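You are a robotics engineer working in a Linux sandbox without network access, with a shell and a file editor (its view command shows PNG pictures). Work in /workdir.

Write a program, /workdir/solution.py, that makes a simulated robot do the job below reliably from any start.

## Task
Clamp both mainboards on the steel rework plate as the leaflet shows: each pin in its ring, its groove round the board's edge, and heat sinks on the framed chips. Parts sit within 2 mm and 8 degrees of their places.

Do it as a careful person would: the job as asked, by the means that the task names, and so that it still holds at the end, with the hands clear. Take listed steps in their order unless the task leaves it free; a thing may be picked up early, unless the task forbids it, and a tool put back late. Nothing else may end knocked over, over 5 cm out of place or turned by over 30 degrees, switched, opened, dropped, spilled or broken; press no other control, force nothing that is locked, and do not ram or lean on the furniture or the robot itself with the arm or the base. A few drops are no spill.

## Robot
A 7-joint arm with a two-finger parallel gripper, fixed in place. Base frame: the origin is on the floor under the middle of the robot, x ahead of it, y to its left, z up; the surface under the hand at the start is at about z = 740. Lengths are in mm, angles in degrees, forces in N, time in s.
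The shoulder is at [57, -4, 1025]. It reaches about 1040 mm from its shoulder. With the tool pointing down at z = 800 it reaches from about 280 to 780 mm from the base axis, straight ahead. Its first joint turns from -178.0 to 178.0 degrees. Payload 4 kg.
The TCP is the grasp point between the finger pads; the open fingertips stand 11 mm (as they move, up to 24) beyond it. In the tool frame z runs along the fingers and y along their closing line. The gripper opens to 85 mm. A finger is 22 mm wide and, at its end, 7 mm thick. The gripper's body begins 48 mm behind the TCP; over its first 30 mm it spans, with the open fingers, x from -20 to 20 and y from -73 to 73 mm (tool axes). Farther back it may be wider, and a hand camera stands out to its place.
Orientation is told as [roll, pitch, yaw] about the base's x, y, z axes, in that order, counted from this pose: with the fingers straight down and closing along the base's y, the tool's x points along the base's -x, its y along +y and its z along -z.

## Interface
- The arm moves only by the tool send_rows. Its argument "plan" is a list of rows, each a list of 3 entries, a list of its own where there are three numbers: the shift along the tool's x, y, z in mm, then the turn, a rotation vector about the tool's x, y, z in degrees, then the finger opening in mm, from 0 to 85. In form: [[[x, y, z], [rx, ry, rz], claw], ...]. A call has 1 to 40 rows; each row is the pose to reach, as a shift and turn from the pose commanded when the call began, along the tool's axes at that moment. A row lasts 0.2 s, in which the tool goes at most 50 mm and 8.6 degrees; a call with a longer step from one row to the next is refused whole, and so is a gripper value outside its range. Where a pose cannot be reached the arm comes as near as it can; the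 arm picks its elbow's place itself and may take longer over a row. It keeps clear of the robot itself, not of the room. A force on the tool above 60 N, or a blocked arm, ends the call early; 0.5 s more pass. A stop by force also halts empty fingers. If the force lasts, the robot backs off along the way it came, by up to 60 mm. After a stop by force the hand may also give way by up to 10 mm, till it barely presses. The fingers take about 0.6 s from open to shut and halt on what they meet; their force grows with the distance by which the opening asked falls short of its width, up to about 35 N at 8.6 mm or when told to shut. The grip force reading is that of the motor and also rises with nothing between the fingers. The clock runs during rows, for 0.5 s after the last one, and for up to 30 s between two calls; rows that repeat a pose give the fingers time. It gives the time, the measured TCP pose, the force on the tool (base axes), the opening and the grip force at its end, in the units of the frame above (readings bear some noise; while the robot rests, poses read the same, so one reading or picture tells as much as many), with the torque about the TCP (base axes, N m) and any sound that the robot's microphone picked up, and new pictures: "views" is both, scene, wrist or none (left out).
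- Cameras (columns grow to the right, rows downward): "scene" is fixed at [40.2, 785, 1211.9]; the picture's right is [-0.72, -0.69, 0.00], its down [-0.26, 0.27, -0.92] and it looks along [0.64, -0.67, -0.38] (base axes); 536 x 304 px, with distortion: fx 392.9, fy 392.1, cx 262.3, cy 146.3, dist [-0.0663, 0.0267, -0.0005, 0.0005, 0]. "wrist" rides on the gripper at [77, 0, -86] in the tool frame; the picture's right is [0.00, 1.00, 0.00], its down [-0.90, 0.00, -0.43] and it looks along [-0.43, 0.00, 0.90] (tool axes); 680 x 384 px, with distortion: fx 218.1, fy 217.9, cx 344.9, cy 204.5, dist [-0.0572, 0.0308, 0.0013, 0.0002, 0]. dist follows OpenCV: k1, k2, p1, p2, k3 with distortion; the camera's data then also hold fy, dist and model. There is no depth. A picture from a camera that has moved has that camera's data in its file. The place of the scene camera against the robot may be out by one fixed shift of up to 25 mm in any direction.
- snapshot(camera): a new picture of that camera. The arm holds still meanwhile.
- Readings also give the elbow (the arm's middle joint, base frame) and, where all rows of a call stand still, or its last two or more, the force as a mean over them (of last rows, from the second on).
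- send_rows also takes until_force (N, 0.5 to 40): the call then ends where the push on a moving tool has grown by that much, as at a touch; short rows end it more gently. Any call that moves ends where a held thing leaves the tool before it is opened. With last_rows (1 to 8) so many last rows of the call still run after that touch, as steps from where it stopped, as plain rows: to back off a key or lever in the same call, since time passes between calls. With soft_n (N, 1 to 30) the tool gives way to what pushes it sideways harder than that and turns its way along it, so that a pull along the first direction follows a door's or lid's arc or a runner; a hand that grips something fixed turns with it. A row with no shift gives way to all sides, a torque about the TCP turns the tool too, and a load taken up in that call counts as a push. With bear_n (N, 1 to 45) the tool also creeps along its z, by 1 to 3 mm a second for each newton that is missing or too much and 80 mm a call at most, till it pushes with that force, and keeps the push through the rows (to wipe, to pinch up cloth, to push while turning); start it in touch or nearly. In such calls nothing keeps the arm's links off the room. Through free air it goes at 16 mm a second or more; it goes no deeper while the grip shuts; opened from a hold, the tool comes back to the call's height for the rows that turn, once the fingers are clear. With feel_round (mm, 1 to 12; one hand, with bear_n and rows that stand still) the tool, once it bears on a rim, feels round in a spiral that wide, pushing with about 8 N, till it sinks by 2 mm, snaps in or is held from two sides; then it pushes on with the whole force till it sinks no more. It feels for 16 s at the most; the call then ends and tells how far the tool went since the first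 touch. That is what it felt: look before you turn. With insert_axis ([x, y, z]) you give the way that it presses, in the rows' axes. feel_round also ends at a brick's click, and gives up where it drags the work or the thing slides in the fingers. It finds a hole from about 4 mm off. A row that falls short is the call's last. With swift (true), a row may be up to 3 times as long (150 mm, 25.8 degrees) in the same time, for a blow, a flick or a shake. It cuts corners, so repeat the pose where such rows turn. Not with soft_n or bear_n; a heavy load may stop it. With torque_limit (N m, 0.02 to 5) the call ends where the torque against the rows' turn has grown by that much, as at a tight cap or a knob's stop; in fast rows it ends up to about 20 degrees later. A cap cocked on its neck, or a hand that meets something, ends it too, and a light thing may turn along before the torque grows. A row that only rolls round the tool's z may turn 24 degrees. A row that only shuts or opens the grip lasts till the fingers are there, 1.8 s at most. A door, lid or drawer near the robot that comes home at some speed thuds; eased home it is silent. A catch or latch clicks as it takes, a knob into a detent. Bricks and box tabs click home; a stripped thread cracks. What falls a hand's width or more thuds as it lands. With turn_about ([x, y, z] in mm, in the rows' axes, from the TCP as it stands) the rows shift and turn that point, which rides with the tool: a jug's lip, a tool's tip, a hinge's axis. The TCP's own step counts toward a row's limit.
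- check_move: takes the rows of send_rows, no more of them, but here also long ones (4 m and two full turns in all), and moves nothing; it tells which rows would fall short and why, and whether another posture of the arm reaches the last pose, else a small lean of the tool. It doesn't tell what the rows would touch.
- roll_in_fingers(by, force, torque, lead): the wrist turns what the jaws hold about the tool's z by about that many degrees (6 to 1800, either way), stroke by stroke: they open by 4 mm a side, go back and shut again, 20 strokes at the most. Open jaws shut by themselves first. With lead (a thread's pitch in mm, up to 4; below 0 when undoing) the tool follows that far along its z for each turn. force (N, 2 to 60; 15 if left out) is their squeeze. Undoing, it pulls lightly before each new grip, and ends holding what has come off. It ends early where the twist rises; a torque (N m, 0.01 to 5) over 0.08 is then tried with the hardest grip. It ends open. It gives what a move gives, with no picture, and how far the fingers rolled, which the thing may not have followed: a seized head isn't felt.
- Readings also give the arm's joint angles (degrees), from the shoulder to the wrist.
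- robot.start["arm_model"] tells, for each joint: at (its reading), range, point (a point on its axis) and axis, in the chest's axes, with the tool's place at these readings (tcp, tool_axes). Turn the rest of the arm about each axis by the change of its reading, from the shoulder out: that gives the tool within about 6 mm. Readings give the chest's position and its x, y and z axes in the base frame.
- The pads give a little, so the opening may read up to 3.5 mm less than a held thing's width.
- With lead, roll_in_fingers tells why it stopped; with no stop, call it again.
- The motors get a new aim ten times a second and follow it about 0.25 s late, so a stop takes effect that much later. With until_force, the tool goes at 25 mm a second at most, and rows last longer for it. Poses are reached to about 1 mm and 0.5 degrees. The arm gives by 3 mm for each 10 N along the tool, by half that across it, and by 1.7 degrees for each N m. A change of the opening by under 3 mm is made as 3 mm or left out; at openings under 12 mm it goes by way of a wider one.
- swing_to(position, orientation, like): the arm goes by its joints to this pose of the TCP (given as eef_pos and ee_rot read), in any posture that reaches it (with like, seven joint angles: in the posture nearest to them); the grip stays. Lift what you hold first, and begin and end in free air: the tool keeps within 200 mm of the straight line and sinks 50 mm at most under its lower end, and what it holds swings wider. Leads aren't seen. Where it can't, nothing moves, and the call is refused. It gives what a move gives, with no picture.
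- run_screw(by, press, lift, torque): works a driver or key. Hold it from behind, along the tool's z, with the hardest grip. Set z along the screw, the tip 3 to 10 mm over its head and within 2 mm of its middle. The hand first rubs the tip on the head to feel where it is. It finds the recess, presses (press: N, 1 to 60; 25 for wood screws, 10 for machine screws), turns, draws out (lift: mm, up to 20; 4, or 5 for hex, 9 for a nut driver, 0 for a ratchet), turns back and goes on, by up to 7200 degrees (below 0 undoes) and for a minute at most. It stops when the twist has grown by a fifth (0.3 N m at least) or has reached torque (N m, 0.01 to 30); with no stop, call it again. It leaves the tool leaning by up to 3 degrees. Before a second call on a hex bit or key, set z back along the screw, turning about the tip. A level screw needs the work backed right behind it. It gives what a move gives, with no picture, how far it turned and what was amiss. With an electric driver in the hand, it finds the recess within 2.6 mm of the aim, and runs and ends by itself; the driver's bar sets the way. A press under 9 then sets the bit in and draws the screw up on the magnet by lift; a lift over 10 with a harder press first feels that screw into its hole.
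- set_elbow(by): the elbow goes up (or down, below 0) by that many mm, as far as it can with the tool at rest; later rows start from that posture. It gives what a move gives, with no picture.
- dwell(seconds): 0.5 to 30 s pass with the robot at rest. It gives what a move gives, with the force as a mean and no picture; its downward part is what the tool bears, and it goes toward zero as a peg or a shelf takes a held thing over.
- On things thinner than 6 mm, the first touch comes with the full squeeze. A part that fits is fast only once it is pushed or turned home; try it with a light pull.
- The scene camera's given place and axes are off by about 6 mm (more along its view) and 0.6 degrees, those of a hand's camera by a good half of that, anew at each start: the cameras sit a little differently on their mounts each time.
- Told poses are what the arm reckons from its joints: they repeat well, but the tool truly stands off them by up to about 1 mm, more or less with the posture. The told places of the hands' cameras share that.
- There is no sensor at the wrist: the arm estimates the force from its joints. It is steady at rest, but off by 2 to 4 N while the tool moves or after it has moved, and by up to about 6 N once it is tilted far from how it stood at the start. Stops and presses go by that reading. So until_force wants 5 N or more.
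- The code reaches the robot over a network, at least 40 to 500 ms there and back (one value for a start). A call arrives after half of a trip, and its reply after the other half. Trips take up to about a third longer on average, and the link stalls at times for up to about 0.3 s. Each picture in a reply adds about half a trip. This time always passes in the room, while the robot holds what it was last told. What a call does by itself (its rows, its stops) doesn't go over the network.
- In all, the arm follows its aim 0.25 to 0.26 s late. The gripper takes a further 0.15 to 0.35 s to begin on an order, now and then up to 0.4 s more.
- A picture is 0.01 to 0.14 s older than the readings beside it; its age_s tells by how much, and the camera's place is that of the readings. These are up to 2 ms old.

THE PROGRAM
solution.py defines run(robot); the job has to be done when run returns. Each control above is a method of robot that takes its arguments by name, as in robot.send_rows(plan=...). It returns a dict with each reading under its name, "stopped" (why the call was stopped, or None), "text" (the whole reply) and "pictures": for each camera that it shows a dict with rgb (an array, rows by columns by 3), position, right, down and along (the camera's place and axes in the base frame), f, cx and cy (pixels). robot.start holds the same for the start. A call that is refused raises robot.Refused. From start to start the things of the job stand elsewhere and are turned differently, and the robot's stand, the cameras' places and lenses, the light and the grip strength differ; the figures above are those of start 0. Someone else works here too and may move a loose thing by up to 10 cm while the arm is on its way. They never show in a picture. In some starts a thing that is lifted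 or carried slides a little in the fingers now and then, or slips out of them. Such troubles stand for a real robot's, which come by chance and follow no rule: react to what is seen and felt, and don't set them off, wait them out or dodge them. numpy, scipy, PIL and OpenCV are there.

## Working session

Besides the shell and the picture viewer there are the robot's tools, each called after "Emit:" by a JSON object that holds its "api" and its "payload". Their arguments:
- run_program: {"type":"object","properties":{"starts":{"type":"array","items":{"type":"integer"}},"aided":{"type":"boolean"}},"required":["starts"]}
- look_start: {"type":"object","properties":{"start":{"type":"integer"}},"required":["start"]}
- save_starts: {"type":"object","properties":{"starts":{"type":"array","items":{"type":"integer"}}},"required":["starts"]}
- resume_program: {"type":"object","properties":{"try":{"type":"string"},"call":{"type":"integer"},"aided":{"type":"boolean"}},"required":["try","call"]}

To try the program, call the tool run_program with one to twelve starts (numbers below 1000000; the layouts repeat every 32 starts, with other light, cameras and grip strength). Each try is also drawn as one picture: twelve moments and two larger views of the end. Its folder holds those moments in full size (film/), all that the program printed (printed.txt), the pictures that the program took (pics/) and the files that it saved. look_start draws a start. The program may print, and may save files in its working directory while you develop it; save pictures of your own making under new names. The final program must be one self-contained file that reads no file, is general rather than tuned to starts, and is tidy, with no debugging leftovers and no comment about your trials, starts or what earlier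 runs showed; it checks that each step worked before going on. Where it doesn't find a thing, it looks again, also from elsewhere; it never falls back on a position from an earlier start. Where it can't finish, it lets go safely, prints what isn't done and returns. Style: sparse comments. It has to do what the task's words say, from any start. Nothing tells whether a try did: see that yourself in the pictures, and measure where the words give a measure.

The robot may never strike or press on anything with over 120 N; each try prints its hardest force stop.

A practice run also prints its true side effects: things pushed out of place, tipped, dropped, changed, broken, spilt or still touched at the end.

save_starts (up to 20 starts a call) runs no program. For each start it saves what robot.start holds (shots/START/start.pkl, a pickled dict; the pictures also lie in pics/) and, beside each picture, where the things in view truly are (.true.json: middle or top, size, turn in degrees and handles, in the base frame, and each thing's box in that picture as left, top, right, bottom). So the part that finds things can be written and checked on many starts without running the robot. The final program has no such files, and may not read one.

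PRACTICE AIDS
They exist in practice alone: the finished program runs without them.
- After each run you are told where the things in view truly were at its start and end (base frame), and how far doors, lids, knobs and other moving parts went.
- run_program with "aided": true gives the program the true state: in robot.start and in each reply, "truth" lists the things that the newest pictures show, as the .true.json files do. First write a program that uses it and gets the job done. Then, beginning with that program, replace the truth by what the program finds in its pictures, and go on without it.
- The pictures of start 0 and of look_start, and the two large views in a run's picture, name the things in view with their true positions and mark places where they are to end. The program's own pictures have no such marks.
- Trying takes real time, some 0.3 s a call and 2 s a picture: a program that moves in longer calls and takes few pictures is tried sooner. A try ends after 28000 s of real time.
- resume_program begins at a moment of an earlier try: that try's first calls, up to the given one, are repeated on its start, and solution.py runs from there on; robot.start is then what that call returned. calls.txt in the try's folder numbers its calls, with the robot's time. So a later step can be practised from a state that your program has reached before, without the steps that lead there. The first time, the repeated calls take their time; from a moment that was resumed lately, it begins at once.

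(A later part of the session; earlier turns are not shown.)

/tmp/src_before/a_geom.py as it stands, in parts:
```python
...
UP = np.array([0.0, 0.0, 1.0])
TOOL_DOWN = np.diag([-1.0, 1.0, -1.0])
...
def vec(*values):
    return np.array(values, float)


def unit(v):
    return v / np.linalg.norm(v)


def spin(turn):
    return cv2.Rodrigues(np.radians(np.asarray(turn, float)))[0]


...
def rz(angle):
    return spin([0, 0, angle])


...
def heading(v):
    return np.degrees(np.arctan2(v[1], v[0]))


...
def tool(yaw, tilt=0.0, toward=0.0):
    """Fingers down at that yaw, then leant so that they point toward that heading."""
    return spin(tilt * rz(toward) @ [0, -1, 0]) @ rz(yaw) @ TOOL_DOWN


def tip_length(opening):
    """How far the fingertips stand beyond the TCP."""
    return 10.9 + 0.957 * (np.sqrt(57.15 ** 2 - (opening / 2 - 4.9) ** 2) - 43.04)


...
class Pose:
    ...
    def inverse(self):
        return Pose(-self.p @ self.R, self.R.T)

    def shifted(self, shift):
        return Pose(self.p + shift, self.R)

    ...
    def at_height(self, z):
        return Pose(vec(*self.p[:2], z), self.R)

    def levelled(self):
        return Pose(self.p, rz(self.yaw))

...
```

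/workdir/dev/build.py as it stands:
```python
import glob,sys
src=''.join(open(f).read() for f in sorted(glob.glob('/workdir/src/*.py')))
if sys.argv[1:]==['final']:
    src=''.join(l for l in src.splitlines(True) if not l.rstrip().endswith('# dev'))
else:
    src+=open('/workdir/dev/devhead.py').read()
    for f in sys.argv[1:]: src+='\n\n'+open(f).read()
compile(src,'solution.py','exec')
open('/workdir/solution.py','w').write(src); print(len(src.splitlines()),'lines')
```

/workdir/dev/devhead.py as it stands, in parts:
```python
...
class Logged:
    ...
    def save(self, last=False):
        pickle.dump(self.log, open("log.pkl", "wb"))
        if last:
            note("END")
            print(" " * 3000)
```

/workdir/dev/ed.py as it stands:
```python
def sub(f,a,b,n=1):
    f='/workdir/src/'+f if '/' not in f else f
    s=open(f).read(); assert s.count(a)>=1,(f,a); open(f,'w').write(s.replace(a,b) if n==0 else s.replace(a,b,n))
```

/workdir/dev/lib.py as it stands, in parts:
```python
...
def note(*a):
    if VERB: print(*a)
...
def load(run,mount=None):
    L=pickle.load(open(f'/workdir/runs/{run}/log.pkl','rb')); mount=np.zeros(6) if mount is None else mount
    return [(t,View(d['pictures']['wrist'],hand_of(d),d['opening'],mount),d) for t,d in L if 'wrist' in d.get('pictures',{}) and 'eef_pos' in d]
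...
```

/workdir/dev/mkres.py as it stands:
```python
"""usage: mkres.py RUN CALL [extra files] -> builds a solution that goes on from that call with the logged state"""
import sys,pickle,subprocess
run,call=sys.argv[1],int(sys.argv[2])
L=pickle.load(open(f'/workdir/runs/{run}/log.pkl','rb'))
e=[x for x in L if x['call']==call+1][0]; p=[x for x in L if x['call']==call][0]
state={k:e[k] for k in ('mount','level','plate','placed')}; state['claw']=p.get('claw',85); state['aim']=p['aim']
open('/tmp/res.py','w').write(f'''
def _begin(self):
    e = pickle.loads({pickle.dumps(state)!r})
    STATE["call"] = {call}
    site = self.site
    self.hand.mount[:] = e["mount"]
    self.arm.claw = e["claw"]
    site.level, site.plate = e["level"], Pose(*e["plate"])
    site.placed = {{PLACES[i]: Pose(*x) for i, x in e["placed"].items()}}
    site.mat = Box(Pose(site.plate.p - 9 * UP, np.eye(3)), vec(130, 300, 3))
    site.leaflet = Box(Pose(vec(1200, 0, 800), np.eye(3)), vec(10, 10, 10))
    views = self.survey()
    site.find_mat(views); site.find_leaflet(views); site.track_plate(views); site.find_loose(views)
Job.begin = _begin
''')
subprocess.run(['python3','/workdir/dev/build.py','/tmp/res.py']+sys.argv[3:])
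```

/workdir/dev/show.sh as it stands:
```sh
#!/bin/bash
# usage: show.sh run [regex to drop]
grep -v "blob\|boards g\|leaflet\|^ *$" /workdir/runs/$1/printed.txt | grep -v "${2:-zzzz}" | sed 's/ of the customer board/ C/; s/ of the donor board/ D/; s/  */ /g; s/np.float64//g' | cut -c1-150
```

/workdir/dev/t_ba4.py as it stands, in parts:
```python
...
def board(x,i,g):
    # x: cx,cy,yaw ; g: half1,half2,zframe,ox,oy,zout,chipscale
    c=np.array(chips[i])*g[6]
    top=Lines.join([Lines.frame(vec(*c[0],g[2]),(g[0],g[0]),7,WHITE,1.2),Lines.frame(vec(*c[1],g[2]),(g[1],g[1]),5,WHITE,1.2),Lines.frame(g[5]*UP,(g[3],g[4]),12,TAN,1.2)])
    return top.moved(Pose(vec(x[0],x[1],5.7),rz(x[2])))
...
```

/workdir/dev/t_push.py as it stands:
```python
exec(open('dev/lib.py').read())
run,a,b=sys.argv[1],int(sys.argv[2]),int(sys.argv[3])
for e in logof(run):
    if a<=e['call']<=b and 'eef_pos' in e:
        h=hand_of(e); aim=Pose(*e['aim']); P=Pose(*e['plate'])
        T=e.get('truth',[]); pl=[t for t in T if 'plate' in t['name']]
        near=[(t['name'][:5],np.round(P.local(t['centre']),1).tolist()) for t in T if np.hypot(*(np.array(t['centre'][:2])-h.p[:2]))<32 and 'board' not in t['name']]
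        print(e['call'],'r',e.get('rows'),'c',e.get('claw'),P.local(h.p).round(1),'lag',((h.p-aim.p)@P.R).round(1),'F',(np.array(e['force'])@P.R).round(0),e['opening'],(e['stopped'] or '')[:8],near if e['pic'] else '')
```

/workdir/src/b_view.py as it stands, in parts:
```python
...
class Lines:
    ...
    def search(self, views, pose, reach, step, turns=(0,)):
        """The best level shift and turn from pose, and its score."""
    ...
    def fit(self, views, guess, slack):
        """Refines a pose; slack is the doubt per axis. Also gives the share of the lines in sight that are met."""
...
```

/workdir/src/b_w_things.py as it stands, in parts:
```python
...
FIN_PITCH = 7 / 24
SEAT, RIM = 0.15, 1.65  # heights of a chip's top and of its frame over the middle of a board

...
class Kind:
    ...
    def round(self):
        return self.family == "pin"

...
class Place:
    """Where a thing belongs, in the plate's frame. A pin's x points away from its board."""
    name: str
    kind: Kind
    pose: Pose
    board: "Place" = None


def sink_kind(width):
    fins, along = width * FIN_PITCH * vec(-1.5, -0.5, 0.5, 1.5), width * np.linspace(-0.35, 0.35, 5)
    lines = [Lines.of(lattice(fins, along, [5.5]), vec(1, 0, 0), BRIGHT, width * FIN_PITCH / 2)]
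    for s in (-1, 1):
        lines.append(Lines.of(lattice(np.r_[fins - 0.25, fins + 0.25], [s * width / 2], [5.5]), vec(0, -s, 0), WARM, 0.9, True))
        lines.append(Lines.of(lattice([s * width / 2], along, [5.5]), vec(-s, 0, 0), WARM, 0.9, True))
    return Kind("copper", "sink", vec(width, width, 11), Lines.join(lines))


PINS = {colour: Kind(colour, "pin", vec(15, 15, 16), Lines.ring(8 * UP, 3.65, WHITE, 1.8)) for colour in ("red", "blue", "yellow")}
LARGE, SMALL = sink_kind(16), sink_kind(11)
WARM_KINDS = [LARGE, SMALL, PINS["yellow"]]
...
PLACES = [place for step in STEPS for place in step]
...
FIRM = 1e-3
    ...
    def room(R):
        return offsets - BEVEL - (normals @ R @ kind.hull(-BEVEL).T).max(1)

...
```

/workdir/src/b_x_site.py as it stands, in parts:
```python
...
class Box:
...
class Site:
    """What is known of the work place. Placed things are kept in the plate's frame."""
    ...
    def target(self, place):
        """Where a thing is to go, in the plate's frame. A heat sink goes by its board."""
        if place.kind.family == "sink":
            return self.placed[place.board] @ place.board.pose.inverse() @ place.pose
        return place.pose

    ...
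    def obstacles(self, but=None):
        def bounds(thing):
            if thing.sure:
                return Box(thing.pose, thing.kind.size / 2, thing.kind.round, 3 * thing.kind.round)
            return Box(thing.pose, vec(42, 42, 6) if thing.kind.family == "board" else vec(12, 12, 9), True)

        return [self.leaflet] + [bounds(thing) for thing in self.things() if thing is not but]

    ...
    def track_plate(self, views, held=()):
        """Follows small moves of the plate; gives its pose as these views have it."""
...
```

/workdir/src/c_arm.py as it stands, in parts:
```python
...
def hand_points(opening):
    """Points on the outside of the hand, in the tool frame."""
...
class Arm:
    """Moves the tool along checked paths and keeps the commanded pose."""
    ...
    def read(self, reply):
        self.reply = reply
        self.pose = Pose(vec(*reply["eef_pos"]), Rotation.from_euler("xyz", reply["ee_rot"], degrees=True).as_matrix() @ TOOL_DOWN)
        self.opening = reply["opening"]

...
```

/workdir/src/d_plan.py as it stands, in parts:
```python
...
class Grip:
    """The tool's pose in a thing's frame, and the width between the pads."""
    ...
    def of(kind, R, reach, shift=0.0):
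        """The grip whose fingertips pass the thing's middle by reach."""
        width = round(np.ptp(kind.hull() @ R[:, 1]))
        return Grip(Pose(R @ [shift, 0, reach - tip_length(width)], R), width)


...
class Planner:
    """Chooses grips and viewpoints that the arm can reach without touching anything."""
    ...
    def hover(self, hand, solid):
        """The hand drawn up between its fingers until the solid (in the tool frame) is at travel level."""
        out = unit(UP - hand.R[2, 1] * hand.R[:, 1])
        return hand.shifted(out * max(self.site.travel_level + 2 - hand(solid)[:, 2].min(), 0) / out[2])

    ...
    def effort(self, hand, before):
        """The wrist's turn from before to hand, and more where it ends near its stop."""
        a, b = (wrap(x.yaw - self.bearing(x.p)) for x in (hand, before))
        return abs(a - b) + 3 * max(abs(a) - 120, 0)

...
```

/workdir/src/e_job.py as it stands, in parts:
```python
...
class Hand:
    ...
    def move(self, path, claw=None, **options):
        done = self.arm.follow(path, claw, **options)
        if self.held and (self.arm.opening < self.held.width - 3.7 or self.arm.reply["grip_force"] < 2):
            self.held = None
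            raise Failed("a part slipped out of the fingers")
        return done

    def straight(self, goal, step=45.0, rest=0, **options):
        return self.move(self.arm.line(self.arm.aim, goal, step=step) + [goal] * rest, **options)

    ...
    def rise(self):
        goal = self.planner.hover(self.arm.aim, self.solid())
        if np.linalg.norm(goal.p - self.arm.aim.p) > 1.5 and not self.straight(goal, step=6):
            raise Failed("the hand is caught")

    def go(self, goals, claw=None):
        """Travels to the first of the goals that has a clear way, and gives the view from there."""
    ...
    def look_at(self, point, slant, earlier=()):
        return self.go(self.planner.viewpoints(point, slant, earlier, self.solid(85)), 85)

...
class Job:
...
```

```bash
cd /workdir; dev/show.sh 017_start27 "in sight\|upright\|gripped\|audit.*pin\|audit.*board \[\|held share" | cut -c1-125 | head -120
```

```text
[202 406] plate moved [-1.25 0.14 -0.38] [0.01 0.24 0.03] share [0.7]
[202 406] == large heat sink C copper 16.0 [579.71 303.51 753.87] False
[205 414] recognise copper 16.0 [579.9 302.84 751.37] up [-0. 0. 1.] miss 0.19/0.22 margin 3.77 views 3
[205 414] == large heat sink C copper 16.0 [579.9 302.84 751.37] True
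[205 414] plan [-2. 0. 24.82] yaw -53 12 2
[210 428] plate moved [ 0.65 0.11 -0.04] [ 0.09 0.12 -0.07] share [0.95]
[210 428] gauge in hand [-0.74 -0. -0. ] error [-1.35 -0.06 21.73] [-0.3 -0.1 0.04]
[213 433] feel -0.07 -0.17 [-0.7, 0.5, 4.4]
[213 433] plate moved [ 0.15 -0.27 0. ] [0.13 0.2 0.02] share [0.95]
[213 433] gauge in hand [ 0.09 -0. -0.31] error [ 1.78 -1.37 1.5 ] [0.2 0.1 0.01]
[215 438] sank 1.30 [-0.5, 2.5, 3.7]
[215 438] plate moved [ 0.03 -0.03 0.32] [0.11 0.07 0.05] share [0.87]
[215 438] gauge in hand [-0.14 0. 0.02] error [ 1.05 -0.88 0. ] [ 0.2 0.1 -0.13]
[219 443] plate moved [-0.08 -0.12 -0.2 ] [ 0.07 -0.07 0.13] share [0.69]
[220 445] plate moved [-0.07 -0.41 -0.02] [ 0.06 0.05 -0.21] share [0.74]
[221 449] plate moved [ 0.32 0.58 -0.15] [0.11 0.16 0.13] share [0.92]
[222 451] plate moved [ 0.49 -0.23 0.12] [-0.06 0.11 -0.1 ] share [0.96]
[222 451] AMISS red pin C
[222 451] == red pin C red 15.0 [616.93 175.09 759.87] True
[222 451] plan [ 0. 0. 26.35] yaw 0 12 8
[228 461] plate moved [ 4.24 -1.7 -0.11] [-0.05 0.02 0.23] share [0.77]
[228 461] gauge in hand [1.61 0.06 0.01] error [11.51 4.23 28.01] [-0. -0.2 -0.48]
[231 466] feel 0.41 0.41 [-1.2, -1.2, 3.6]
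[231 466] plate moved [-0.03 0.03 -0.23] [0. 0.08 0.08] share [0.81]
[231 466] gauge in hand [-0.06 0.12 0.44] error [8.22 0.11 0. ] [-0.1 -0.1 -0.15]
[233 470] plate moved [-0.16 -0.02 -0.19] [-0.02 0.1 -0.05] share [0.82]
[233 470] gauge in hand [-0.33 -0.08 0.05] error [ 0.4 0. -0. ] [-0.2 0. -0.1]
[236 474] plate moved [ 0.21 -0.35 0. ] [-0.02 0.12 0.01] share [0.87]
[237 477] plate moved [-0.11 0.4 -0.05] [0.15 0.13 0.02] share [0.89]
[237 477] == small heat sink C copper 11.0 [479.84 102.75 753.87] False
[240 482] recognise copper 11.0 [479.63 101.99 751.37] up [-0. 0. 1.] miss 0.14/0.18 margin 1.49 views 3
[240 482] == small heat sink C copper 11.0 [479.63 101.99 751.37] True
[240 482] plan [-0. -2. 24.9] yaw -81 12 2
[245 496] plate moved [-0.07 -0.19 -0.09] [-0.01 0.11 -0.04] share [0.94]
[245 496] gauge in hand [-0. 0. 0.] error [-0.05 0.19 22.46] [ 0.3 0.2 -0.09]
[248 501] feel -0.05 -0.05 [-1.6, -1.0, 4.3]
[248 501] plate moved [-0.07 0.01 -0.12] [-0.04 0.13 0.01] share [0.94]
[248 501] gauge in hand [ 0. 0. -0.05] error [-1.74 2.17 1.5 ] [-0. -0.1 -0.1]
[250 506] sank 1.20 [-5.3, -0.9, 4.5]
[250 506] plate moved [0.18 0.08 0.1 ] [-0.05 0.2 -0.04] share [0.73]
[250 506] gauge in hand [0. 0. 0.01] error [-1.47 0.26 0. ] [-0.2 0.2 0.14]
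[254 512] plate moved [ 0.09 -0.24 0.16] [ 0.03 0.14 -0.03] share [0.6]
[255 514] plate moved [-0.31 0.45 0.22] [0.07 0.16 0.07] share [0.61]
[256 517] plate moved [ 0.27 -0.58 -0.3 ] [ 0.02 0.1 -0.08] share [0.64]
[257 519] plate moved [-0.35 0.43 0.17] [-0.04 0.17 0.05] share [0.72]
[257 519] AMISS blue pin C
[257 519] AMISS red pin C
[257 519] == blue pin C blue 15.0 [559.81 136.96 759.94] True
[257 519] plan [ 0. 0. 26.35] yaw 90 3 5
[263 530] plate moved [-0.6 -1.46 0.19] [-0.02 0.08 0.59] share [0.7]
[263 530] gauge in hand [-0.07 0.98 0. ] error [ 8.45 2.79 27.32] [ 0.1 -0. -0.66]
[266 534] feel 1.12 0.32 [-1.9, 0.5, 2.4]
[266 534] plate moved [-0.03 -0.14 0.29] [-0.05 0.17 0.04] share [0.65]
[266 534] gauge in hand [0.26 0.04 0.18] error [7.84 0.58 0. ] [ 0.1 -0. -0.3]
[268 538] plate moved [0.09 0.01 0.38] [-0.04 0.14 0.05] share [0.7]
[268 538] gauge in hand [-0.11 0.16 -0.17] error [-0.17 0.13 0. ] [ 0.1 -0. -0.25]
[271 542] plate moved [ 0.2 -0.25 0.29] [0.07 0.34 0.16] share [0.75]
[272 544] plate moved [ 0.32 0.49 -0.09] [ 0.07 0.15 -0.27] share [0.64]
[272 544] == red pin C red 15.0 [533.14 162. 759.93] True
[272 544] plan [ 2.17 0. 24.75] yaw 1 12 8
[278 557] plate moved [12.01 5.21 -0.06] [0. 0.17 0.86] share [0.1 0.75]
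[278 557] gauge in hand [-2.45 0.13 -0.22] error [ 14.59 -12.76 27.79] [-0.3 0.1 -0.98]
[281 566] feel 0.19 0.09 [-1.5, -0.3, 3.8]
[281 566] plate moved [ 0.23 -0.14 -0.04] [0. 0.16 0.08] share [0.69]
[281 566] gauge in hand [-0.1 -0.06 0.05] error [ 7.78 -0.29 -0. ] [ 0.1 0.4 -0.1]
[283 570] plate moved [ 0.05 -0.05 0. ] [-0.02 0.2 -0.01] share [0.75]
[283 570] gauge in hand [-0.17 0.09 -0.01] error [ 0.56 0.22 -0. ] [ 0.1 0.3 -0.08]
[286 575] plate moved [ 0.17 -0.18 0.08] [0.03 0.16 0.01] share [0.69]
[287 577] plate moved [-0.39 0.01 -0.01] [0.14 0.08 0. ] share [0.71]
[287 577] == large heat sink D copper 11.0 [410.58 164.61 747.87] False
[290 582] recognise copper 11.0 [407.76 161.03 745.37] up [ 0. -0. 1.] miss 0.21/0.22 margin 1.64 views 3
[290 582] == large heat sink D copper 11.0 [717.18 457.99 747.87] False
[293 591] recognise copper 16.0 [717.11 461.02 748.4 ] up [-0.03 0.56 0.82] miss 0.23/1.00 margin 1.41 views 3
[293 591] == large heat sink D copper 16.0 [717.11 461.02 748.4 ] True
[293 591] restage [18.08 0. 11.06] slants 41 50 end tilt 25 [536.08 307.42 754.24]
[301 614] feel -0.30 -0.40 [0.7, -2.9, 4.0]
[304 618] == large heat sink D copper 16.0 [536.33 307.27 753.67] False
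[307 625] recognise copper 16.0 [537.81 304.53 751.37] up [-0. 0. 1.] miss 0.21/0.22 margin 3.83 views 3
[307 625] == large heat sink D copper 16.0 [537.81 304.53 751.37] True
[307 625] plan [ 0. 0. 24.82] yaw 9 12 8
[312 639] plate moved [0.29 0.16 0.18] [-0.02 0.09 0.01] share [0.83]
[312 639] gauge in hand [-0. 0. 0.] error [-0.3 -0.67 22.55] [ 0. 0. -0.14]
[315 644] feel 0.15 0.05 [-0.6, 1.2, 4.3]
[315 644] plate moved [0.17 0.03 0.2 ] [ 0. 0.15 -0.05] share [0.9]
[315 644] gauge in hand [-0. 0. 0.11] error [-2.13 2. 1.5 ] [0.2 0.1 0.01]
[317 649] sank 1.40 [-2.3, -2.8, 4.1]
[317 649] plate moved [-0.15 -0.17 0.01] [-0.03 0.13 0.02] share [0.92]
[317 649] gauge in hand [-0. -0. 0.26] error [-0.66 0.8 0. ] [ 0.2 -0.3 -0.11]
[321 655] plate moved [-0.15 -0.25 0.21] [0.06 0.19 0.03] share [0.86]
[322 657] plate moved [ 0.15 0.3 -0.12] [-0.06 0.16 0.01] share [0.91]
[322 657] == small heat sink D copper 11.0 [407.76 161.03 745.37] True
[322 657] plan [ 0. 5.37 26.46] yaw -59 12 8
[327 671] plate moved [-0.21 0.01 0.15] [ 0.03 0.11 -0.03] share [0.75]
[327 671] gauge in hand [-0. 0. 0.] error [ 0.31 -0.87 22.13] [-0.2 -0.47 0.16]
[330 676] feel 0.11 -0.09 [-2.5, -0.2, 5.1]
[330 676] plate moved [0.29 0.26 0.4 ] [0.02 0.04 0.04] share [0.6]
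[330 676] gauge in hand [-0.15 0.58 -0.41] error [-1.27 -1.43 1.5 ] [ 0.2 -0.09 0.08]
[332 682] sank 1.00 [-0.4, -2.7, 6.5]
[332 682] plate moved [-0.1 -0.09 0.35] [-0.01 0.04 0.06] share [0.53]
[332 682] gauge in hand [ 0.19 -0.57 0.54] error [-0.73 -0.45 -0. ] [ 0.2 -0. -0.12]
[336 687] plate moved [ 0.01 -0.45 0.29] [-0.02 0.19 -0.06] share [0.81]
[337 689] plate moved [0.06 0.12 0.03] [-0.06 0.14 0. ] share [0.89]
[338 691] plate moved [-0.07 0.04 0.11] [0.01 0.15 0.01] share [0.89]
[339 693] plate moved [-0.43 0.35 -0.07] [0.06 0.17 0.04] share [0.91]
[340 694] plate moved [ 0.55 -0.31 -0.07] [-0.05 0.1 -0.07] share [0.9]
[341 696] plate moved [-0.43 -0.41 0.08] [-0. 0.22 0.07] share [0.86]
Both boards are clamped and all heat sinks are in place.
[342 699] END
```

```bash
cd /workdir && python3 dev/t_push.py 017_start27 210 218; echo; python3 dev/t_push.py 017_start27 245 253; dev/show.sh 017_start27 | grep "audit.*pin" | grep "^\[220\|^\[222\|^\[255\|^\[257\|^\[337\|^\[322" | cut -c1-90
```

```text
210 r 7 c 11.0 [-63.7  15.   57.7] lag [ 0.   0.2 -0.3] F [ 1. -1.  1.] 15.9  [('red c', [-60.5, 38.2, 8.1]), ('blue ', [-82.7, 1.4, 8.1]), ('large', [-62.6, 14.3, 33.1])]
211 r 5 c 11.0 [-60.9  12.1  41.3] lag [ 0.3 -0.9 -0.2] F [-0.  0.  1.] 15.9  
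212 r 8 c 11.0 [-61.1  12.7  37.4] lag [ 0.1 -0.3  3.9] F [-1.  0.  2.] 15.9 stopped  
213 r 3 c 11.0 [-61.1  13.   37.3] lag [0.1 0.  2.1] F [-1. -1.  4.] 15.9  [('red c', [-61.2, 38.1, 8.1]), ('blue ', [-83.4, 1.2, 8.1]), ('large', [-60.3, 13.1, 13.1])]
214 r 3 c 11.0 [-62.3  13.1  40.4] lag [-0.4 -0.4  0.2] F [ 1. -2. -1.] 15.9  
215 r 16 c 11.0 [-61.9  13.7  36. ] lag [-0.6  0.8  2. ] F [-3. -0.  4.] 15.9  [('red c', [-61.3, 38.4, 8.1]), ('blue ', [-83.5, 1.5, 8.1]), ('large', [-61.5, 13.4, 11.1])]
216 r 1 c 11.0 [-62.   13.8  36. ] lag [-0.1  0.1  0. ] F [-2. -1.  1.] 15.9  
217 r 2 c 18.0 [-61.9  13.7  36. ] lag [0. 0. 0.] F [-0. -1.  0.] 18.1  
218 r 3 c 18.0 [-62.   13.8  52.2] lag [-0.1  0.1 -0. ] F [ 1. -1. -3.] 18.1  

245 r 13 c 6.0 [-47.5 -22.2  58.4] lag [-0.  -0.1  0.3] F [ 1. -1. -0.] 10.7  [('blue ', [-28.6, -16.9, 8.1]), ('red c', [-51.8, -40.6, 8.1]), ('small', [-47.6, -19.7, 34.1])]
246 r 5 c 6.0 [-48.9 -20.3  41.4] lag [ 0.4 -0.  -0.1] F [ 1. -1. -0.] 10.7  
247 r 8 c 6.0 [-49.2 -20.1  37.4] lag [0.1 0.2 3.9] F [ 1. -1.  1.] 10.7 stopped  
248 r 3 c 6.0 [-49.3 -19.9  37.4] lag [-0.   0.4  2.2] F [ 1. -2.  4.] 10.7  [('blue ', [-28.5, -16.7, 8.1]), ('red c', [-51.7, -40.5, 8.1]), ('small', [-49.5, -18.5, 13.1])]
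249 r 3 c 6.0 [-48.7 -21.6  39.8] lag [ 0.  -0.8 -0.1] F [-1. -1.  2.] 10.7  
250 r 16 c 6.0 [-48.7 -21.6  36.2] lag [ 0.6 -1.3  2.1] F [ 1. -5.  4.] 10.7  [('blue ', [-28.4, -16.7, 8.1]), ('red c', [-51.7, -41.5, 8.1]), ('small', [-49.5, -19.5, 11.1])]
251 r 1 c 6.0 [-49.  -21.8  36.3] lag [-0.1 -0.1  0.1] F [ 0. -2. -0.] 10.7  
252 r 2 c 13.0 [-49.  -21.8  36.3] lag [-0.1 -0.1  0.1] F [ 0. -1. -1.] 13.3  
253 r 3 c 13.0 [-48.9 -21.6  52.2] lag [ 0.   0.1 -0.2] F [ 1. -2. -1.] 13.3  
[220 445] audit yellow pin C [ 0.4 -0.23 -0.05] [-0. 0. 0.01] share 1.00
[220 445] audit blue pin C [ 0.42 0.31 -0. ] [ 0. -0. -0.07] share 1.00
[220 445] audit blue pin C [ 0.65 -0.13 0.05] [ 0. 0. -0.15] share 1.00
[220 445] audit red pin C [ 2.79 -1.32 -0. ] [ 0. -0. 0.11] share 1.00
[220 445] audit red pin C [ 0.74 -0.07 0.05] [-0. 0. 0.14] share 1.00
[222 451] audit red pin C [ 2.79 -1.32 -0. ] [ 0. -0. 0.11] share 1.00
[255 514] audit yellow pin C [ 0.4 -0.27 0.03] [-0. 0. 0.01] share 1.00
[255 514] audit blue pin C [2.05 1.66 0.1 ] [-0. 0. -0.07] share 1.00
[255 514] audit blue pin C [0.83 0.01 0.15] [ 0. 0. -0.15] share 1.00
[255 514] audit red pin C [ 1.81 -0.25 0.11] [-0. -0. 0.14] share 0.98
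[255 514] audit red pin C [ 0.42 -0.05 0.08] [-0. 0. -0.1] share 1.00
[257 519] audit blue pin C [2.1 1.67 0.06] [-0. 0. -0.07] share 1.00
[257 519] audit red pin C [ 1.79 -0.15 0.05] [0. 0. 0.14] share 0.97
[322 657] audit blue pin D [ 0.54 -0.01 -0. ] [-0. -0. -0.2] share 1.00
[322 657] audit blue pin D [0.66 0.11 0.02] [0. 0. 0.04] share 1.00
[322 657] audit red pin D [0.19 0.17 0. ] [ 0. -0. 0.22] share 1.00
[322 657] audit red pin D [ 0.56 -0.13 -0.03] [ 0. -0. 0.04] share 1.00
[337 689] audit blue pin D [ 0.48 -0.03 0.03] [-0. -0. -0.2] share 1.00
[337 689] audit blue pin D [0.7 0.15 0.02] [0. 0. 0.04] share 1.00
[337 689] audit red pin D [0.08 0.2 0.07] [0. 0. 0.22] share 1.00
[337 689] audit red pin D [ 0.6 -0.13 0.02] [-0. 0. 0.04] share 1.00
```

```bash
cd /workdir && sed -n '1,3p;214,219p' runs/017_start27/calls.txt; wc -l runs/017_start27/calls.txt; cat > dev/x3.py <<'EOF'
def run(robot):
    robot = Logged(robot)
    job = Job(robot)
    robot.job = job
    hand, arm = job.hand, job.arm
    arm.claw = 11
    def tell(tag):
        note(tag, arm.pose.p, arm.reply["force"], arm.opening, arm.reply["grip_force"], [(t["name"][:5], t["centre"], t["yaw"], t["tilt"]) for t in arm.reply["truth"] if np.hypot(*(np.array(t["centre"][:2]) - arm.pose.p[:2])) < 30 and "board" not in t["name"]])
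    hand.move([arm.aim] * 1, look=True); tell("hold")
    for c in (14, 17):
        hand.move([arm.aim] * 2, c, look=True); tell("claw")
    for dz in (1.5, 1.5, 3, 8):
        hand.straight(arm.aim.shifted(dz * UP), step=6, look=True); tell("up")
    robot.save(True)
EOF
python3 dev/build.py dev/x3.py
```

```text
1 7.6 s swing_to
2 9.6 s send_rows
3 11.7 s send_rows
214 434.4 s send_rows
215 438.1 s send_rows
216 439.1 s send_rows
217 440.6 s send_rows
218 441.8 s send_rows
219 443.3 s send_rows
342 runs/017_start27/calls.txt
1650 lines
```

Emit:
{"api": "resume_program", "payload": {"try": "017_start27", "call": 216, "aided": true}}

```text
start 27: the program ran to its end; ended at 447 s after 7 calls; force stops 0; side effects: none; picture: runs/018_start27/film.png
truly, at the start (base frame, mm): customer mainboard middle [665.0, 285.0, 756.0], turned -90.0 degrees; donor mainboard middle [665.0, 380.0, 756.0], turned -90.0 degrees; steel rework plate middle [575.0, 115.0, 753.0], turned -90.0 degrees; red clamp pin middle [715.0, 47.0, 754.0], turned 3.0 degrees; red clamp pin middle [687.0, 95.0, 754.0], turned -136.0 degrees; blue clamp pin middle [429.0, 86.0, 748.0], turned 28.0 degrees; blue clamp pin middle [717.0, -162.0, 754.0], turned 99.0 degrees; yellow clamp pin middle [658.0, -140.0, 754.0], turned -81.0 degrees; red clamp pin middle [482.0, 39.0, 754.0], turned -171.0 degrees; red clamp pin middle [643.0, -20.0, 754.0], turned 111.0 degrees; blue clamp pin middle [698.0, 169.0, 754.0], turned -179.0 degrees; blue clamp pin middle [532.0, -220.0, 754.0], turned 29.0 degrees; large heat sink middle [579.0, 303.0, 751.0], turned -52.0 degrees; small heat sink middle [479.0, 102.0, 751.0], turned 10.0 degrees; large heat sink middle [716.0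, 461.0, 749.0], turned -84.0 degrees; small heat sink middle [407.0, 161.0, 745.0], turned 31.0 degrees
truly, at the end (base frame, mm): customer mainboard middle [575.0, 171.0, 758.0], turned -90.0 degrees; donor mainboard middle [575.0, 60.0, 758.0], turned -90.0 degrees; steel rework plate middle [575.0, 115.0, 753.0], turned -90.0 degrees; red clamp pin middle [536.0, 65.0, 760.0], turned 4.0 degrees; red clamp pin middle [616.0, 177.0, 760.0], turned -75.0 degrees; blue clamp pin middle [560.0, 143.0, 760.0], turned 28.0 degrees; blue clamp pin middle [582.0, 32.0, 760.0], turned -157.0 degrees; yellow clamp pin middle [591.0, 143.0, 760.0], turned -65.0 degrees; red clamp pin middle [535.0, 167.0, 760.0], turned -172.0 degrees; red clamp pin middle [615.0, 54.0, 760.0], turned 111.0 degrees; blue clamp pin middle [577.0, 199.0, 760.0], turned -179.0 degrees; blue clamp pin middle [575.0, 88.0, 760.0], turned 60.0 degrees; large heat sink middle [589.0, 177.0, 763.0], turned -90.0 degrees; small heat sink middle [479.0, 102.0, 751.0], turned 10.0 degrees; large heat sink middle [716.0, 461.0, 749.0], turned -86.0 degrees; small heat sink middle [407.0, 161.0, 745.0], turned 31.0 degrees
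```

```bash
cd /workdir && cat runs/018_start27/printed.txt | cut -c1-220 | grep -v "^ *$"
```

```text
[1 440] hold [589.2 177.6 787.8] [-0.7, 0.8, 0.1] 15.9 25.8 [('red c', [614.0, 177.0, 760.0], -75.0, 0), ('blue ', [577.0, 199.0, 760.0], -179.0, 0), ('large', [589.0, 176.0, 764.0], -90.0, 0)]
[2 442] claw [589.3 177.6 787.8] [-1.1, 0.4, -0.1] 15.9 18.3 [('red c', [614.0, 177.0, 760.0], -75.0, 0), ('blue ', [577.0, 199.0, 760.0], -179.0, 0), ('large', [589.0, 176.0, 764.0], -90.0, 0)]
[3 443] claw [589.  177.6 787.6] [-1.1, -0.2, -0.4] 17.0 0.1 [('red c', [616.0, 177.0, 760.0], -75.0, 0), ('blue ', [577.0, 199.0, 760.0], -179.0, 0), ('large', [589.0, 177.0, 763.0], -90.0, 0)]
[4 444] up [589.  177.4 788.8] [-1.4, 0.0, -1.0] 17.0 0.1 [('red c', [616.0, 177.0, 760.0], -75.0, 0), ('blue ', [577.0, 199.0, 760.0], -179.0, 0), ('large', [589.0, 177.0, 763.0], -90.0, 0)]
[5 445] up [588.7 177.5 791. ] [-1.8, 0.4, 0.1] 17.0 0.2 [('red c', [616.0, 177.0, 760.0], -75.0, 0), ('blue ', [577.0, 199.0, 760.0], -179.0, 0), ('large', [589.0, 177.0, 763.0], -90.0, 0)]
[6 446] up [588.8 177.5 793.4] [-1.6, -1.0, -0.6] 17.0 0.1 [('red c', [616.0, 177.0, 760.0], -75.0, 0), ('blue ', [577.0, 199.0, 760.0], -179.0, 0), ('large', [589.0, 177.0, 763.0], -90.0, 0)]
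[7 447] up [589.1 177.6 801.4] [-1.1, -0.1, -0.7] 17.0 0.0 [('red c', [616.0, 177.0, 760.0], -75.0, 0), ('blue ', [577.0, 199.0, 760.0], -179.0, 0), ('large', [589.0, 177.0, 763.0], -90.0, 0)]
[7 447] END
```

```bash
cd /workdir && cat > dev/x4.py <<'EOF'
def _work(self):
    self.begin()
    site, hand, arm = self.site, self.hand, self.arm
    place = [p for p in PLACES if p.name.startswith("red pin of the donor")][0]
    def where():
        views = []
        for _ in range(2):
            views.append(hand.look_at(site.plate(place.pose.p), 25, views))
        pl = site.track_plate(views)
        pose = place.kind.top.search(views, pl @ site.placed[place], 7, 0.5)[0]
        pose, share = place.kind.top.fit(views, pose, [1, 1, 1, FIRM, FIRM, FIRM])
        site.placed[place] = (pl.inverse() @ pose).levelled().at_height(8)
        return site.plate @ site.placed[place]
    pin = where()
    out = (site.plate @ place.pose).R[:, 0]
    R = min([tool(heading(out) + s) for s in (90, -90)], key=lambda R: self.planner.effort(Pose(pin.p, R), arm.aim))
    for depth, over in ((1.5, 2.0), (2.3, 2.0), (3.0, 1.5), (3.7, 0), (4.4, -1), (5.2, -2), (6.5, -2)):
        z = site.level + 16 - depth + tip_length(18)
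        end = Pose(pin.p - out * (7.5 + 9 + 7 - over), R).at_height(z)
        begin = end.shifted(-6 * out)
        hand.go([self.planner.hover(begin, hand_points(18))], 18)
        hand.straight(begin, step=3, rest=2)
        hand.straight(end, step=0.7, rest=2)
        at, op = arm.pose.p.copy(), arm.opening
        hand.straight(begin, step=2)
        hand.rise()
        before, pin = pin, where()
        note("RESULT depth %.2f" % (site.level + 16 - at[2] + tip_length(op)), "moved %.2f" % ((pin.p - before.p) @ out), "thickness %.2f" % ((pin.p - at) @ out - 7.5 - op / 2))
Job.work = _work
EOF
python3 dev/mkres.py 016_start27 198 dev/x4.py
```

```text
1681 lines
```

Emit:
{"api": "resume_program", "payload": {"try": "016_start27", "call": 198}}

```text
start 27: the program ran to its end; ended at 504 s after 56 calls; force stops 0; side effects: none; picture: runs/019_start27/film.png
truly, at the start (base frame, mm): customer mainboard middle [665.0, 285.0, 756.0], turned -90.0 degrees; donor mainboard middle [665.0, 380.0, 756.0], turned -90.0 degrees; steel rework plate middle [575.0, 115.0, 753.0], turned -90.0 degrees; red clamp pin middle [715.0, 47.0, 754.0], turned 3.0 degrees; red clamp pin middle [687.0, 95.0, 754.0], turned -136.0 degrees; blue clamp pin middle [429.0, 86.0, 748.0], turned 28.0 degrees; blue clamp pin middle [717.0, -162.0, 754.0], turned 99.0 degrees; yellow clamp pin middle [658.0, -140.0, 754.0], turned -81.0 degrees; red clamp pin middle [482.0, 39.0, 754.0], turned -171.0 degrees; red clamp pin middle [643.0, -20.0, 754.0], turned 111.0 degrees; blue clamp pin middle [698.0, 169.0, 754.0], turned -179.0 degrees; blue clamp pin middle [532.0, -220.0, 754.0], turned 29.0 degrees; large heat sink middle [579.0, 303.0, 751.0], turned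 -52.0 degrees; small heat sink middle [479.0, 102.0, 751.0], turned 10.0 degrees; large heat sink middle [716.0, 461.0, 749.0], turned -84.0 degrees; small heat sink middle [407.0, 161.0, 745.0], turned 31.0 degrees
truly, at the end (base frame, mm): customer mainboard middle [575.0, 171.0, 758.0], turned -89.0 degrees; donor mainboard middle [575.0, 60.0, 758.0], turned -90.0 degrees; steel rework plate middle [576.0, 115.0, 753.0], turned -90.0 degrees; red clamp pin middle [536.0, 65.0, 760.0], turned 4.0 degrees; red clamp pin middle [614.0, 177.0, 760.0], turned -75.0 degrees; blue clamp pin middle [560.0, 143.0, 760.0], turned 28.0 degrees; blue clamp pin middle [582.0, 32.0, 760.0], turned -157.0 degrees; yellow clamp pin middle [591.0, 144.0, 760.0], turned -65.0 degrees; red clamp pin middle [536.0, 167.0, 760.0], turned -172.0 degrees; red clamp pin middle [621.0, 54.0, 760.0], turned 112.0 degrees; blue clamp pin middle [577.0, 199.0, 760.0], turned -179.0 degrees; blue clamp pin middle [575.0, 88.0, 760.0], turned 60.0 degrees; large heat sink middle [579.0, 303.0, 751.0], turned -52.0 degrees; small heat sink middle [479.0, 102.0, 751.0], turned 10.0 degrees; large heat sink middle [716.0, 461.0, 749.0], turned -86.0 degrees; small heat sink middle [407.0, 161.0, 745.0], turned 31.0 degrees
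```

```bash
cd /workdir && grep "RESULT\|Stopped\|Error" runs/019_start27/printed.txt
```

```text
[211 425] RESULT depth 0.93 moved 1.07 thickness 6.72
[218 437] RESULT depth 1.82 moved 1.02 thickness 6.25
[225 449] RESULT depth 3.64 moved 1.34 thickness 7.64
[232 462] RESULT depth 3.34 moved 0.13 thickness 7.97
[239 475] RESULT depth 4.12 moved -0.16 thickness 7.76
[246 488] RESULT depth 5.33 moved 0.15 thickness 9.82
[253 501] RESULT depth 6.74 moved 3.76 thickness 12.93
```

```bash
cd /workdir && cat > dev/x3.py <<'EOF'
def run(robot):
    robot = Logged(robot)
    job = Job(robot)
    robot.job = job
    hand, arm = job.hand, job.arm
    arm.claw = 11
    def tell(tag):
        note(tag, arm.pose.p, arm.reply["force"], arm.opening, arm.reply["grip_force"], [(t["name"][:5], t["centre"]) for t in arm.reply["truth"] if np.hypot(*(np.array(t["centre"][:2]) - arm.pose.p[:2])) < 30 and "board" not in t["name"]])
    hand.move([arm.aim.shifted(0.2 * UP)], 19.2, look=True); tell("claw")
    hand.move([arm.aim] * 2, look=True); tell("claw")
    hand.straight(arm.aim.shifted(10 * UP), step=6, look=True); tell("up")
    robot.save(True)
EOF
python3 dev/build.py dev/x3.py
```

```text
1648 lines
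```

Emit:
{"api": "resume_program", "payload": {"try": "017_start27", "call": 216, "aided": true}}

```text
start 27: the program ran to its end; ended at 443 s after 3 calls; force stops 0; side effects: none; picture: runs/020_start27/film.png
truly, at the start (base frame, mm): customer mainboard middle [665.0, 285.0, 756.0], turned -90.0 degrees; donor mainboard middle [665.0, 380.0, 756.0], turned -90.0 degrees; steel rework plate middle [575.0, 115.0, 753.0], turned -90.0 degrees; red clamp pin middle [715.0, 47.0, 754.0], turned 3.0 degrees; red clamp pin middle [687.0, 95.0, 754.0], turned -136.0 degrees; blue clamp pin middle [429.0, 86.0, 748.0], turned 28.0 degrees; blue clamp pin middle [717.0, -162.0, 754.0], turned 99.0 degrees; yellow clamp pin middle [658.0, -140.0, 754.0], turned -81.0 degrees; red clamp pin middle [482.0, 39.0, 754.0], turned -171.0 degrees; red clamp pin middle [643.0, -20.0, 754.0], turned 111.0 degrees; blue clamp pin middle [698.0, 169.0, 754.0], turned -179.0 degrees; blue clamp pin middle [532.0, -220.0, 754.0], turned 29.0 degrees; large heat sink middle [579.0, 303.0, 751.0], turned -52.0 degrees; small heat sink middle [479.0, 102.0, 751.0], turned 10.0 degrees; large heat sink middle [716.0, 461.0, 749.0], turned -84.0 degrees; small heat sink middle [407.0, 161.0, 745.0], turned 31.0 degrees
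truly, at the end (base frame, mm): customer mainboard middle [575.0, 171.0, 758.0], turned -90.0 degrees; donor mainboard middle [575.0, 60.0, 758.0], turned -90.0 degrees; steel rework plate middle [575.0, 115.0, 753.0], turned -90.0 degrees; red clamp pin middle [536.0, 65.0, 760.0], turned 4.0 degrees; red clamp pin middle [617.0, 176.0, 760.0], turned -75.0 degrees; blue clamp pin middle [560.0, 143.0, 760.0], turned 28.0 degrees; blue clamp pin middle [582.0, 32.0, 760.0], turned -157.0 degrees; yellow clamp pin middle [591.0, 143.0, 760.0], turned -65.0 degrees; red clamp pin middle [535.0, 167.0, 760.0], turned -172.0 degrees; red clamp pin middle [615.0, 54.0, 760.0], turned 111.0 degrees; blue clamp pin middle [577.0, 199.0, 760.0], turned -179.0 degrees; blue clamp pin middle [575.0, 88.0, 760.0], turned 60.0 degrees; large heat sink middle [589.0, 177.0, 763.0], turned -90.0 degrees; small heat sink middle [479.0, 102.0, 751.0], turned 10.0 degrees; large heat sink middle [716.0, 461.0, 749.0], turned -86.0 degrees; small heat sink middle [407.0, 161.0, 745.0], turned 31.0 degrees
```

```bash
cd /workdir && cat runs/020_start27/printed.txt | cut -c1-220 | grep -v "^ *$"
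```

```text
[1 440] claw [589.2 177.6 787.7] [-0.7, 0.3, 0.2] 18.9 0.0 [('red c', [617.0, 176.0, 760.0]), ('blue ', [577.0, 199.0, 760.0]), ('large', [589.0, 177.0, 763.0])]
[2 442] claw [589.2 177.6 787.8] [-0.7, 0.3, 0.2] 18.9 0.1 [('red c', [617.0, 176.0, 760.0]), ('blue ', [577.0, 199.0, 760.0]), ('large', [589.0, 177.0, 763.0])]
[3 442] up [589.5 177.5 798.1] [-0.3, -0.3, -1.8] 19.2 0.1 [('red c', [617.0, 176.0, 760.0]), ('blue ', [577.0, 199.0, 760.0]), ('large', [589.0, 177.0, 763.0])]
[3 442] END
```

```bash
cd /workdir && cat > /tmp/p6.py <<'EOF'
exec(open('dev/ed.py').read())
sub('b_w_things.py','''    board: "Place" = None
''','''    board: "Place" = None

    @property
    def inward(self):
        return np.sign(self.board.pose.p - self.pose.p) * [1, 1, 0]

    def entry(self):
        """How the thing is set down before it is slid home, relative to its place: a pin outside its ring,
        a heat sink leant onto one corner, which keeps the fingers off the pins."""
        if self.kind.family != "sink":
            return Pose(vec(8 * self.kind.round, 0, 0), np.eye(3))
        corner, R = (self.inward - UP) * self.kind.size / 2, spin(11 * unit(np.cross(UP, self.inward)))
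        return Pose(corner - R @ corner - SINK_SLIDE * self.inward, R)
''')
sub('b_w_things.py','SEAT, RIM = 0.15, 1.65  # heights of a chip\'s top and of its frame over the middle of a board','SEAT = 0.15  # height of a chip\'s top over the middle of a board\nSINK_SLIDE = 1.8')
EOF
python3 /tmp/p6.py && cat > dev/t_grips.py <<'EOF'
exec(open('dev/lib.py').read())
import types
start=pickle.load(open(glob.glob('/workdir/shots/*/start.pkl')[0],'rb'))
arm=Arm(types.SimpleNamespace(start=start))
site=Site(); site.plate=Pose(vec(560,0,752),rz(90)); site.mat=Box(Pose(vec(560,0,743),np.eye(3)),vec(120,300,3)); site.leaflet=Box(Pose(vec(1900,0,800),np.eye(3)),vec(10,10,10))
pl=Planner(arm,site)
for place in PLACES:
    if place.kind.family=='sink':
        kind=place.kind; boxes=[b for b in site.obstacles()]; end=site.plate@site.target(place)@place.entry()
        print(place.name)
        for side,shift in itertools.product((0,90),(0,-3,3)):
            out=[]
            for reach in (-0.5,-1.5,-2.3):
                grip=Grip.of(kind,rz(side)@TOOL_DOWN,reach,shift)
                r=[pl.room(e@grip.tool,grip.width,boxes,(3,))[1] for e in (end,end.shifted(site.plate.R@place.inward*2.3),end.shifted(site.plate.R@place.inward*3.6))]
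                out.append(np.array(r).round(1))
            print('  ',side,shift,*out)
    site.placed[place]=place.pose
EOF
python3 dev/t_grips.py | sed 's/np.float64//g'
```

```text
large heat sink of the customer board
   0 0 [0.8 2.5 3.2] [1.7 3.2 4.1] [2.5 3.9 4.9]
   0 -3 [0.7 2.5 2.7] [1.6 3.3 3.7] [2.3 3.9 4.5]
   0 3 [0.5 2.7 3.6] [1.2 3.4 4.4] [1.6 3.8 4.9]
   90 0 [-0.4 -0.1  0.6] [0.4 0.7 1.3] [1.1 1.4 2. ]
   90 -3 [1.7 1.4 1.7] [2.3 2.  2.3] [2.8 2.6 2.9]
   90 3 [-1.4 -0.7  0.5] [-0.4  0.1  1.2] [0.3 0.9 1.8]
small heat sink of the customer board
   0 0 [-1.5 -0.5  0.8] [-0.6  0.3  1.5] [0.1 1.  2.1]
   0 -3 [-1.7 -0.3  0.6] [-0.7  0.5  1.3] [0.1 1.2 2. ]
   0 3 [-1.8 -0.5  0.7] [-0.8  0.3  1.4] [-0.  1.  2.]
   90 0 [-1.5 -0.2  1.1] [-0.6  0.5  1.8] [0.1 1.2 2.4]
   90 -3 [-1.8 -0.3  0.9] [-0.8  0.5  1.6] [-0.   1.2  2.2]
   90 3 [-1.7 -0.1  0.9] [-0.7  0.7  1.6] [0.1 1.4 2.2]
large heat sink of the donor board
   0 0 [-0.8  0.9  2.4] [0.2 1.6 2.9] [1.  2.3 3.5]
   0 -3 [0.2 1.2 2.2] [1.  1.9 2.8] [1.7 2.5 3.4]
   0 3 [-0.9  0.9  2.2] [-0.   1.7  2.8] [0.8 2.3 3.3]
   90 0 [3.2 3.2 1.6] [4.1 3.5 2. ] [4.9 3.8 2.4]
   90 -3 [2.7 1.6 0. ] [3.7 1.9 0.5] [4.5 2.2 1.1]
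   90 3 [2.1 3.6 3.6] [2.9 4.5 4.1] [3.4 5.3 4.3]
small heat sink of the donor board
   0 0 [-1.7 -0.7  0. ] [-0.7  0.3  0.9] [0.1 1.  1.6]
   0 -3 [-1.7 -0.9  0.1] [-0.7  0.1  0.9] [-0.2  0.9  1.6]
   0 3 [-1.5 -0.8  0.1] [-0.6  0.1  1. ] [0.2 0.9 1.7]
   90 0 [0.2 0.6 1.1] [1.  1.  1.5] [1.4 1.4 1.9]
   90 -3 [-1.5  1.4  2.4] [-0.6  1.9  3. ] [0.2 2.4 3.4]
   90 3 [-1.7 -0.7  0.3] [-1.1 -0.3  0.8] [-0.4  0.3  1.2]
```

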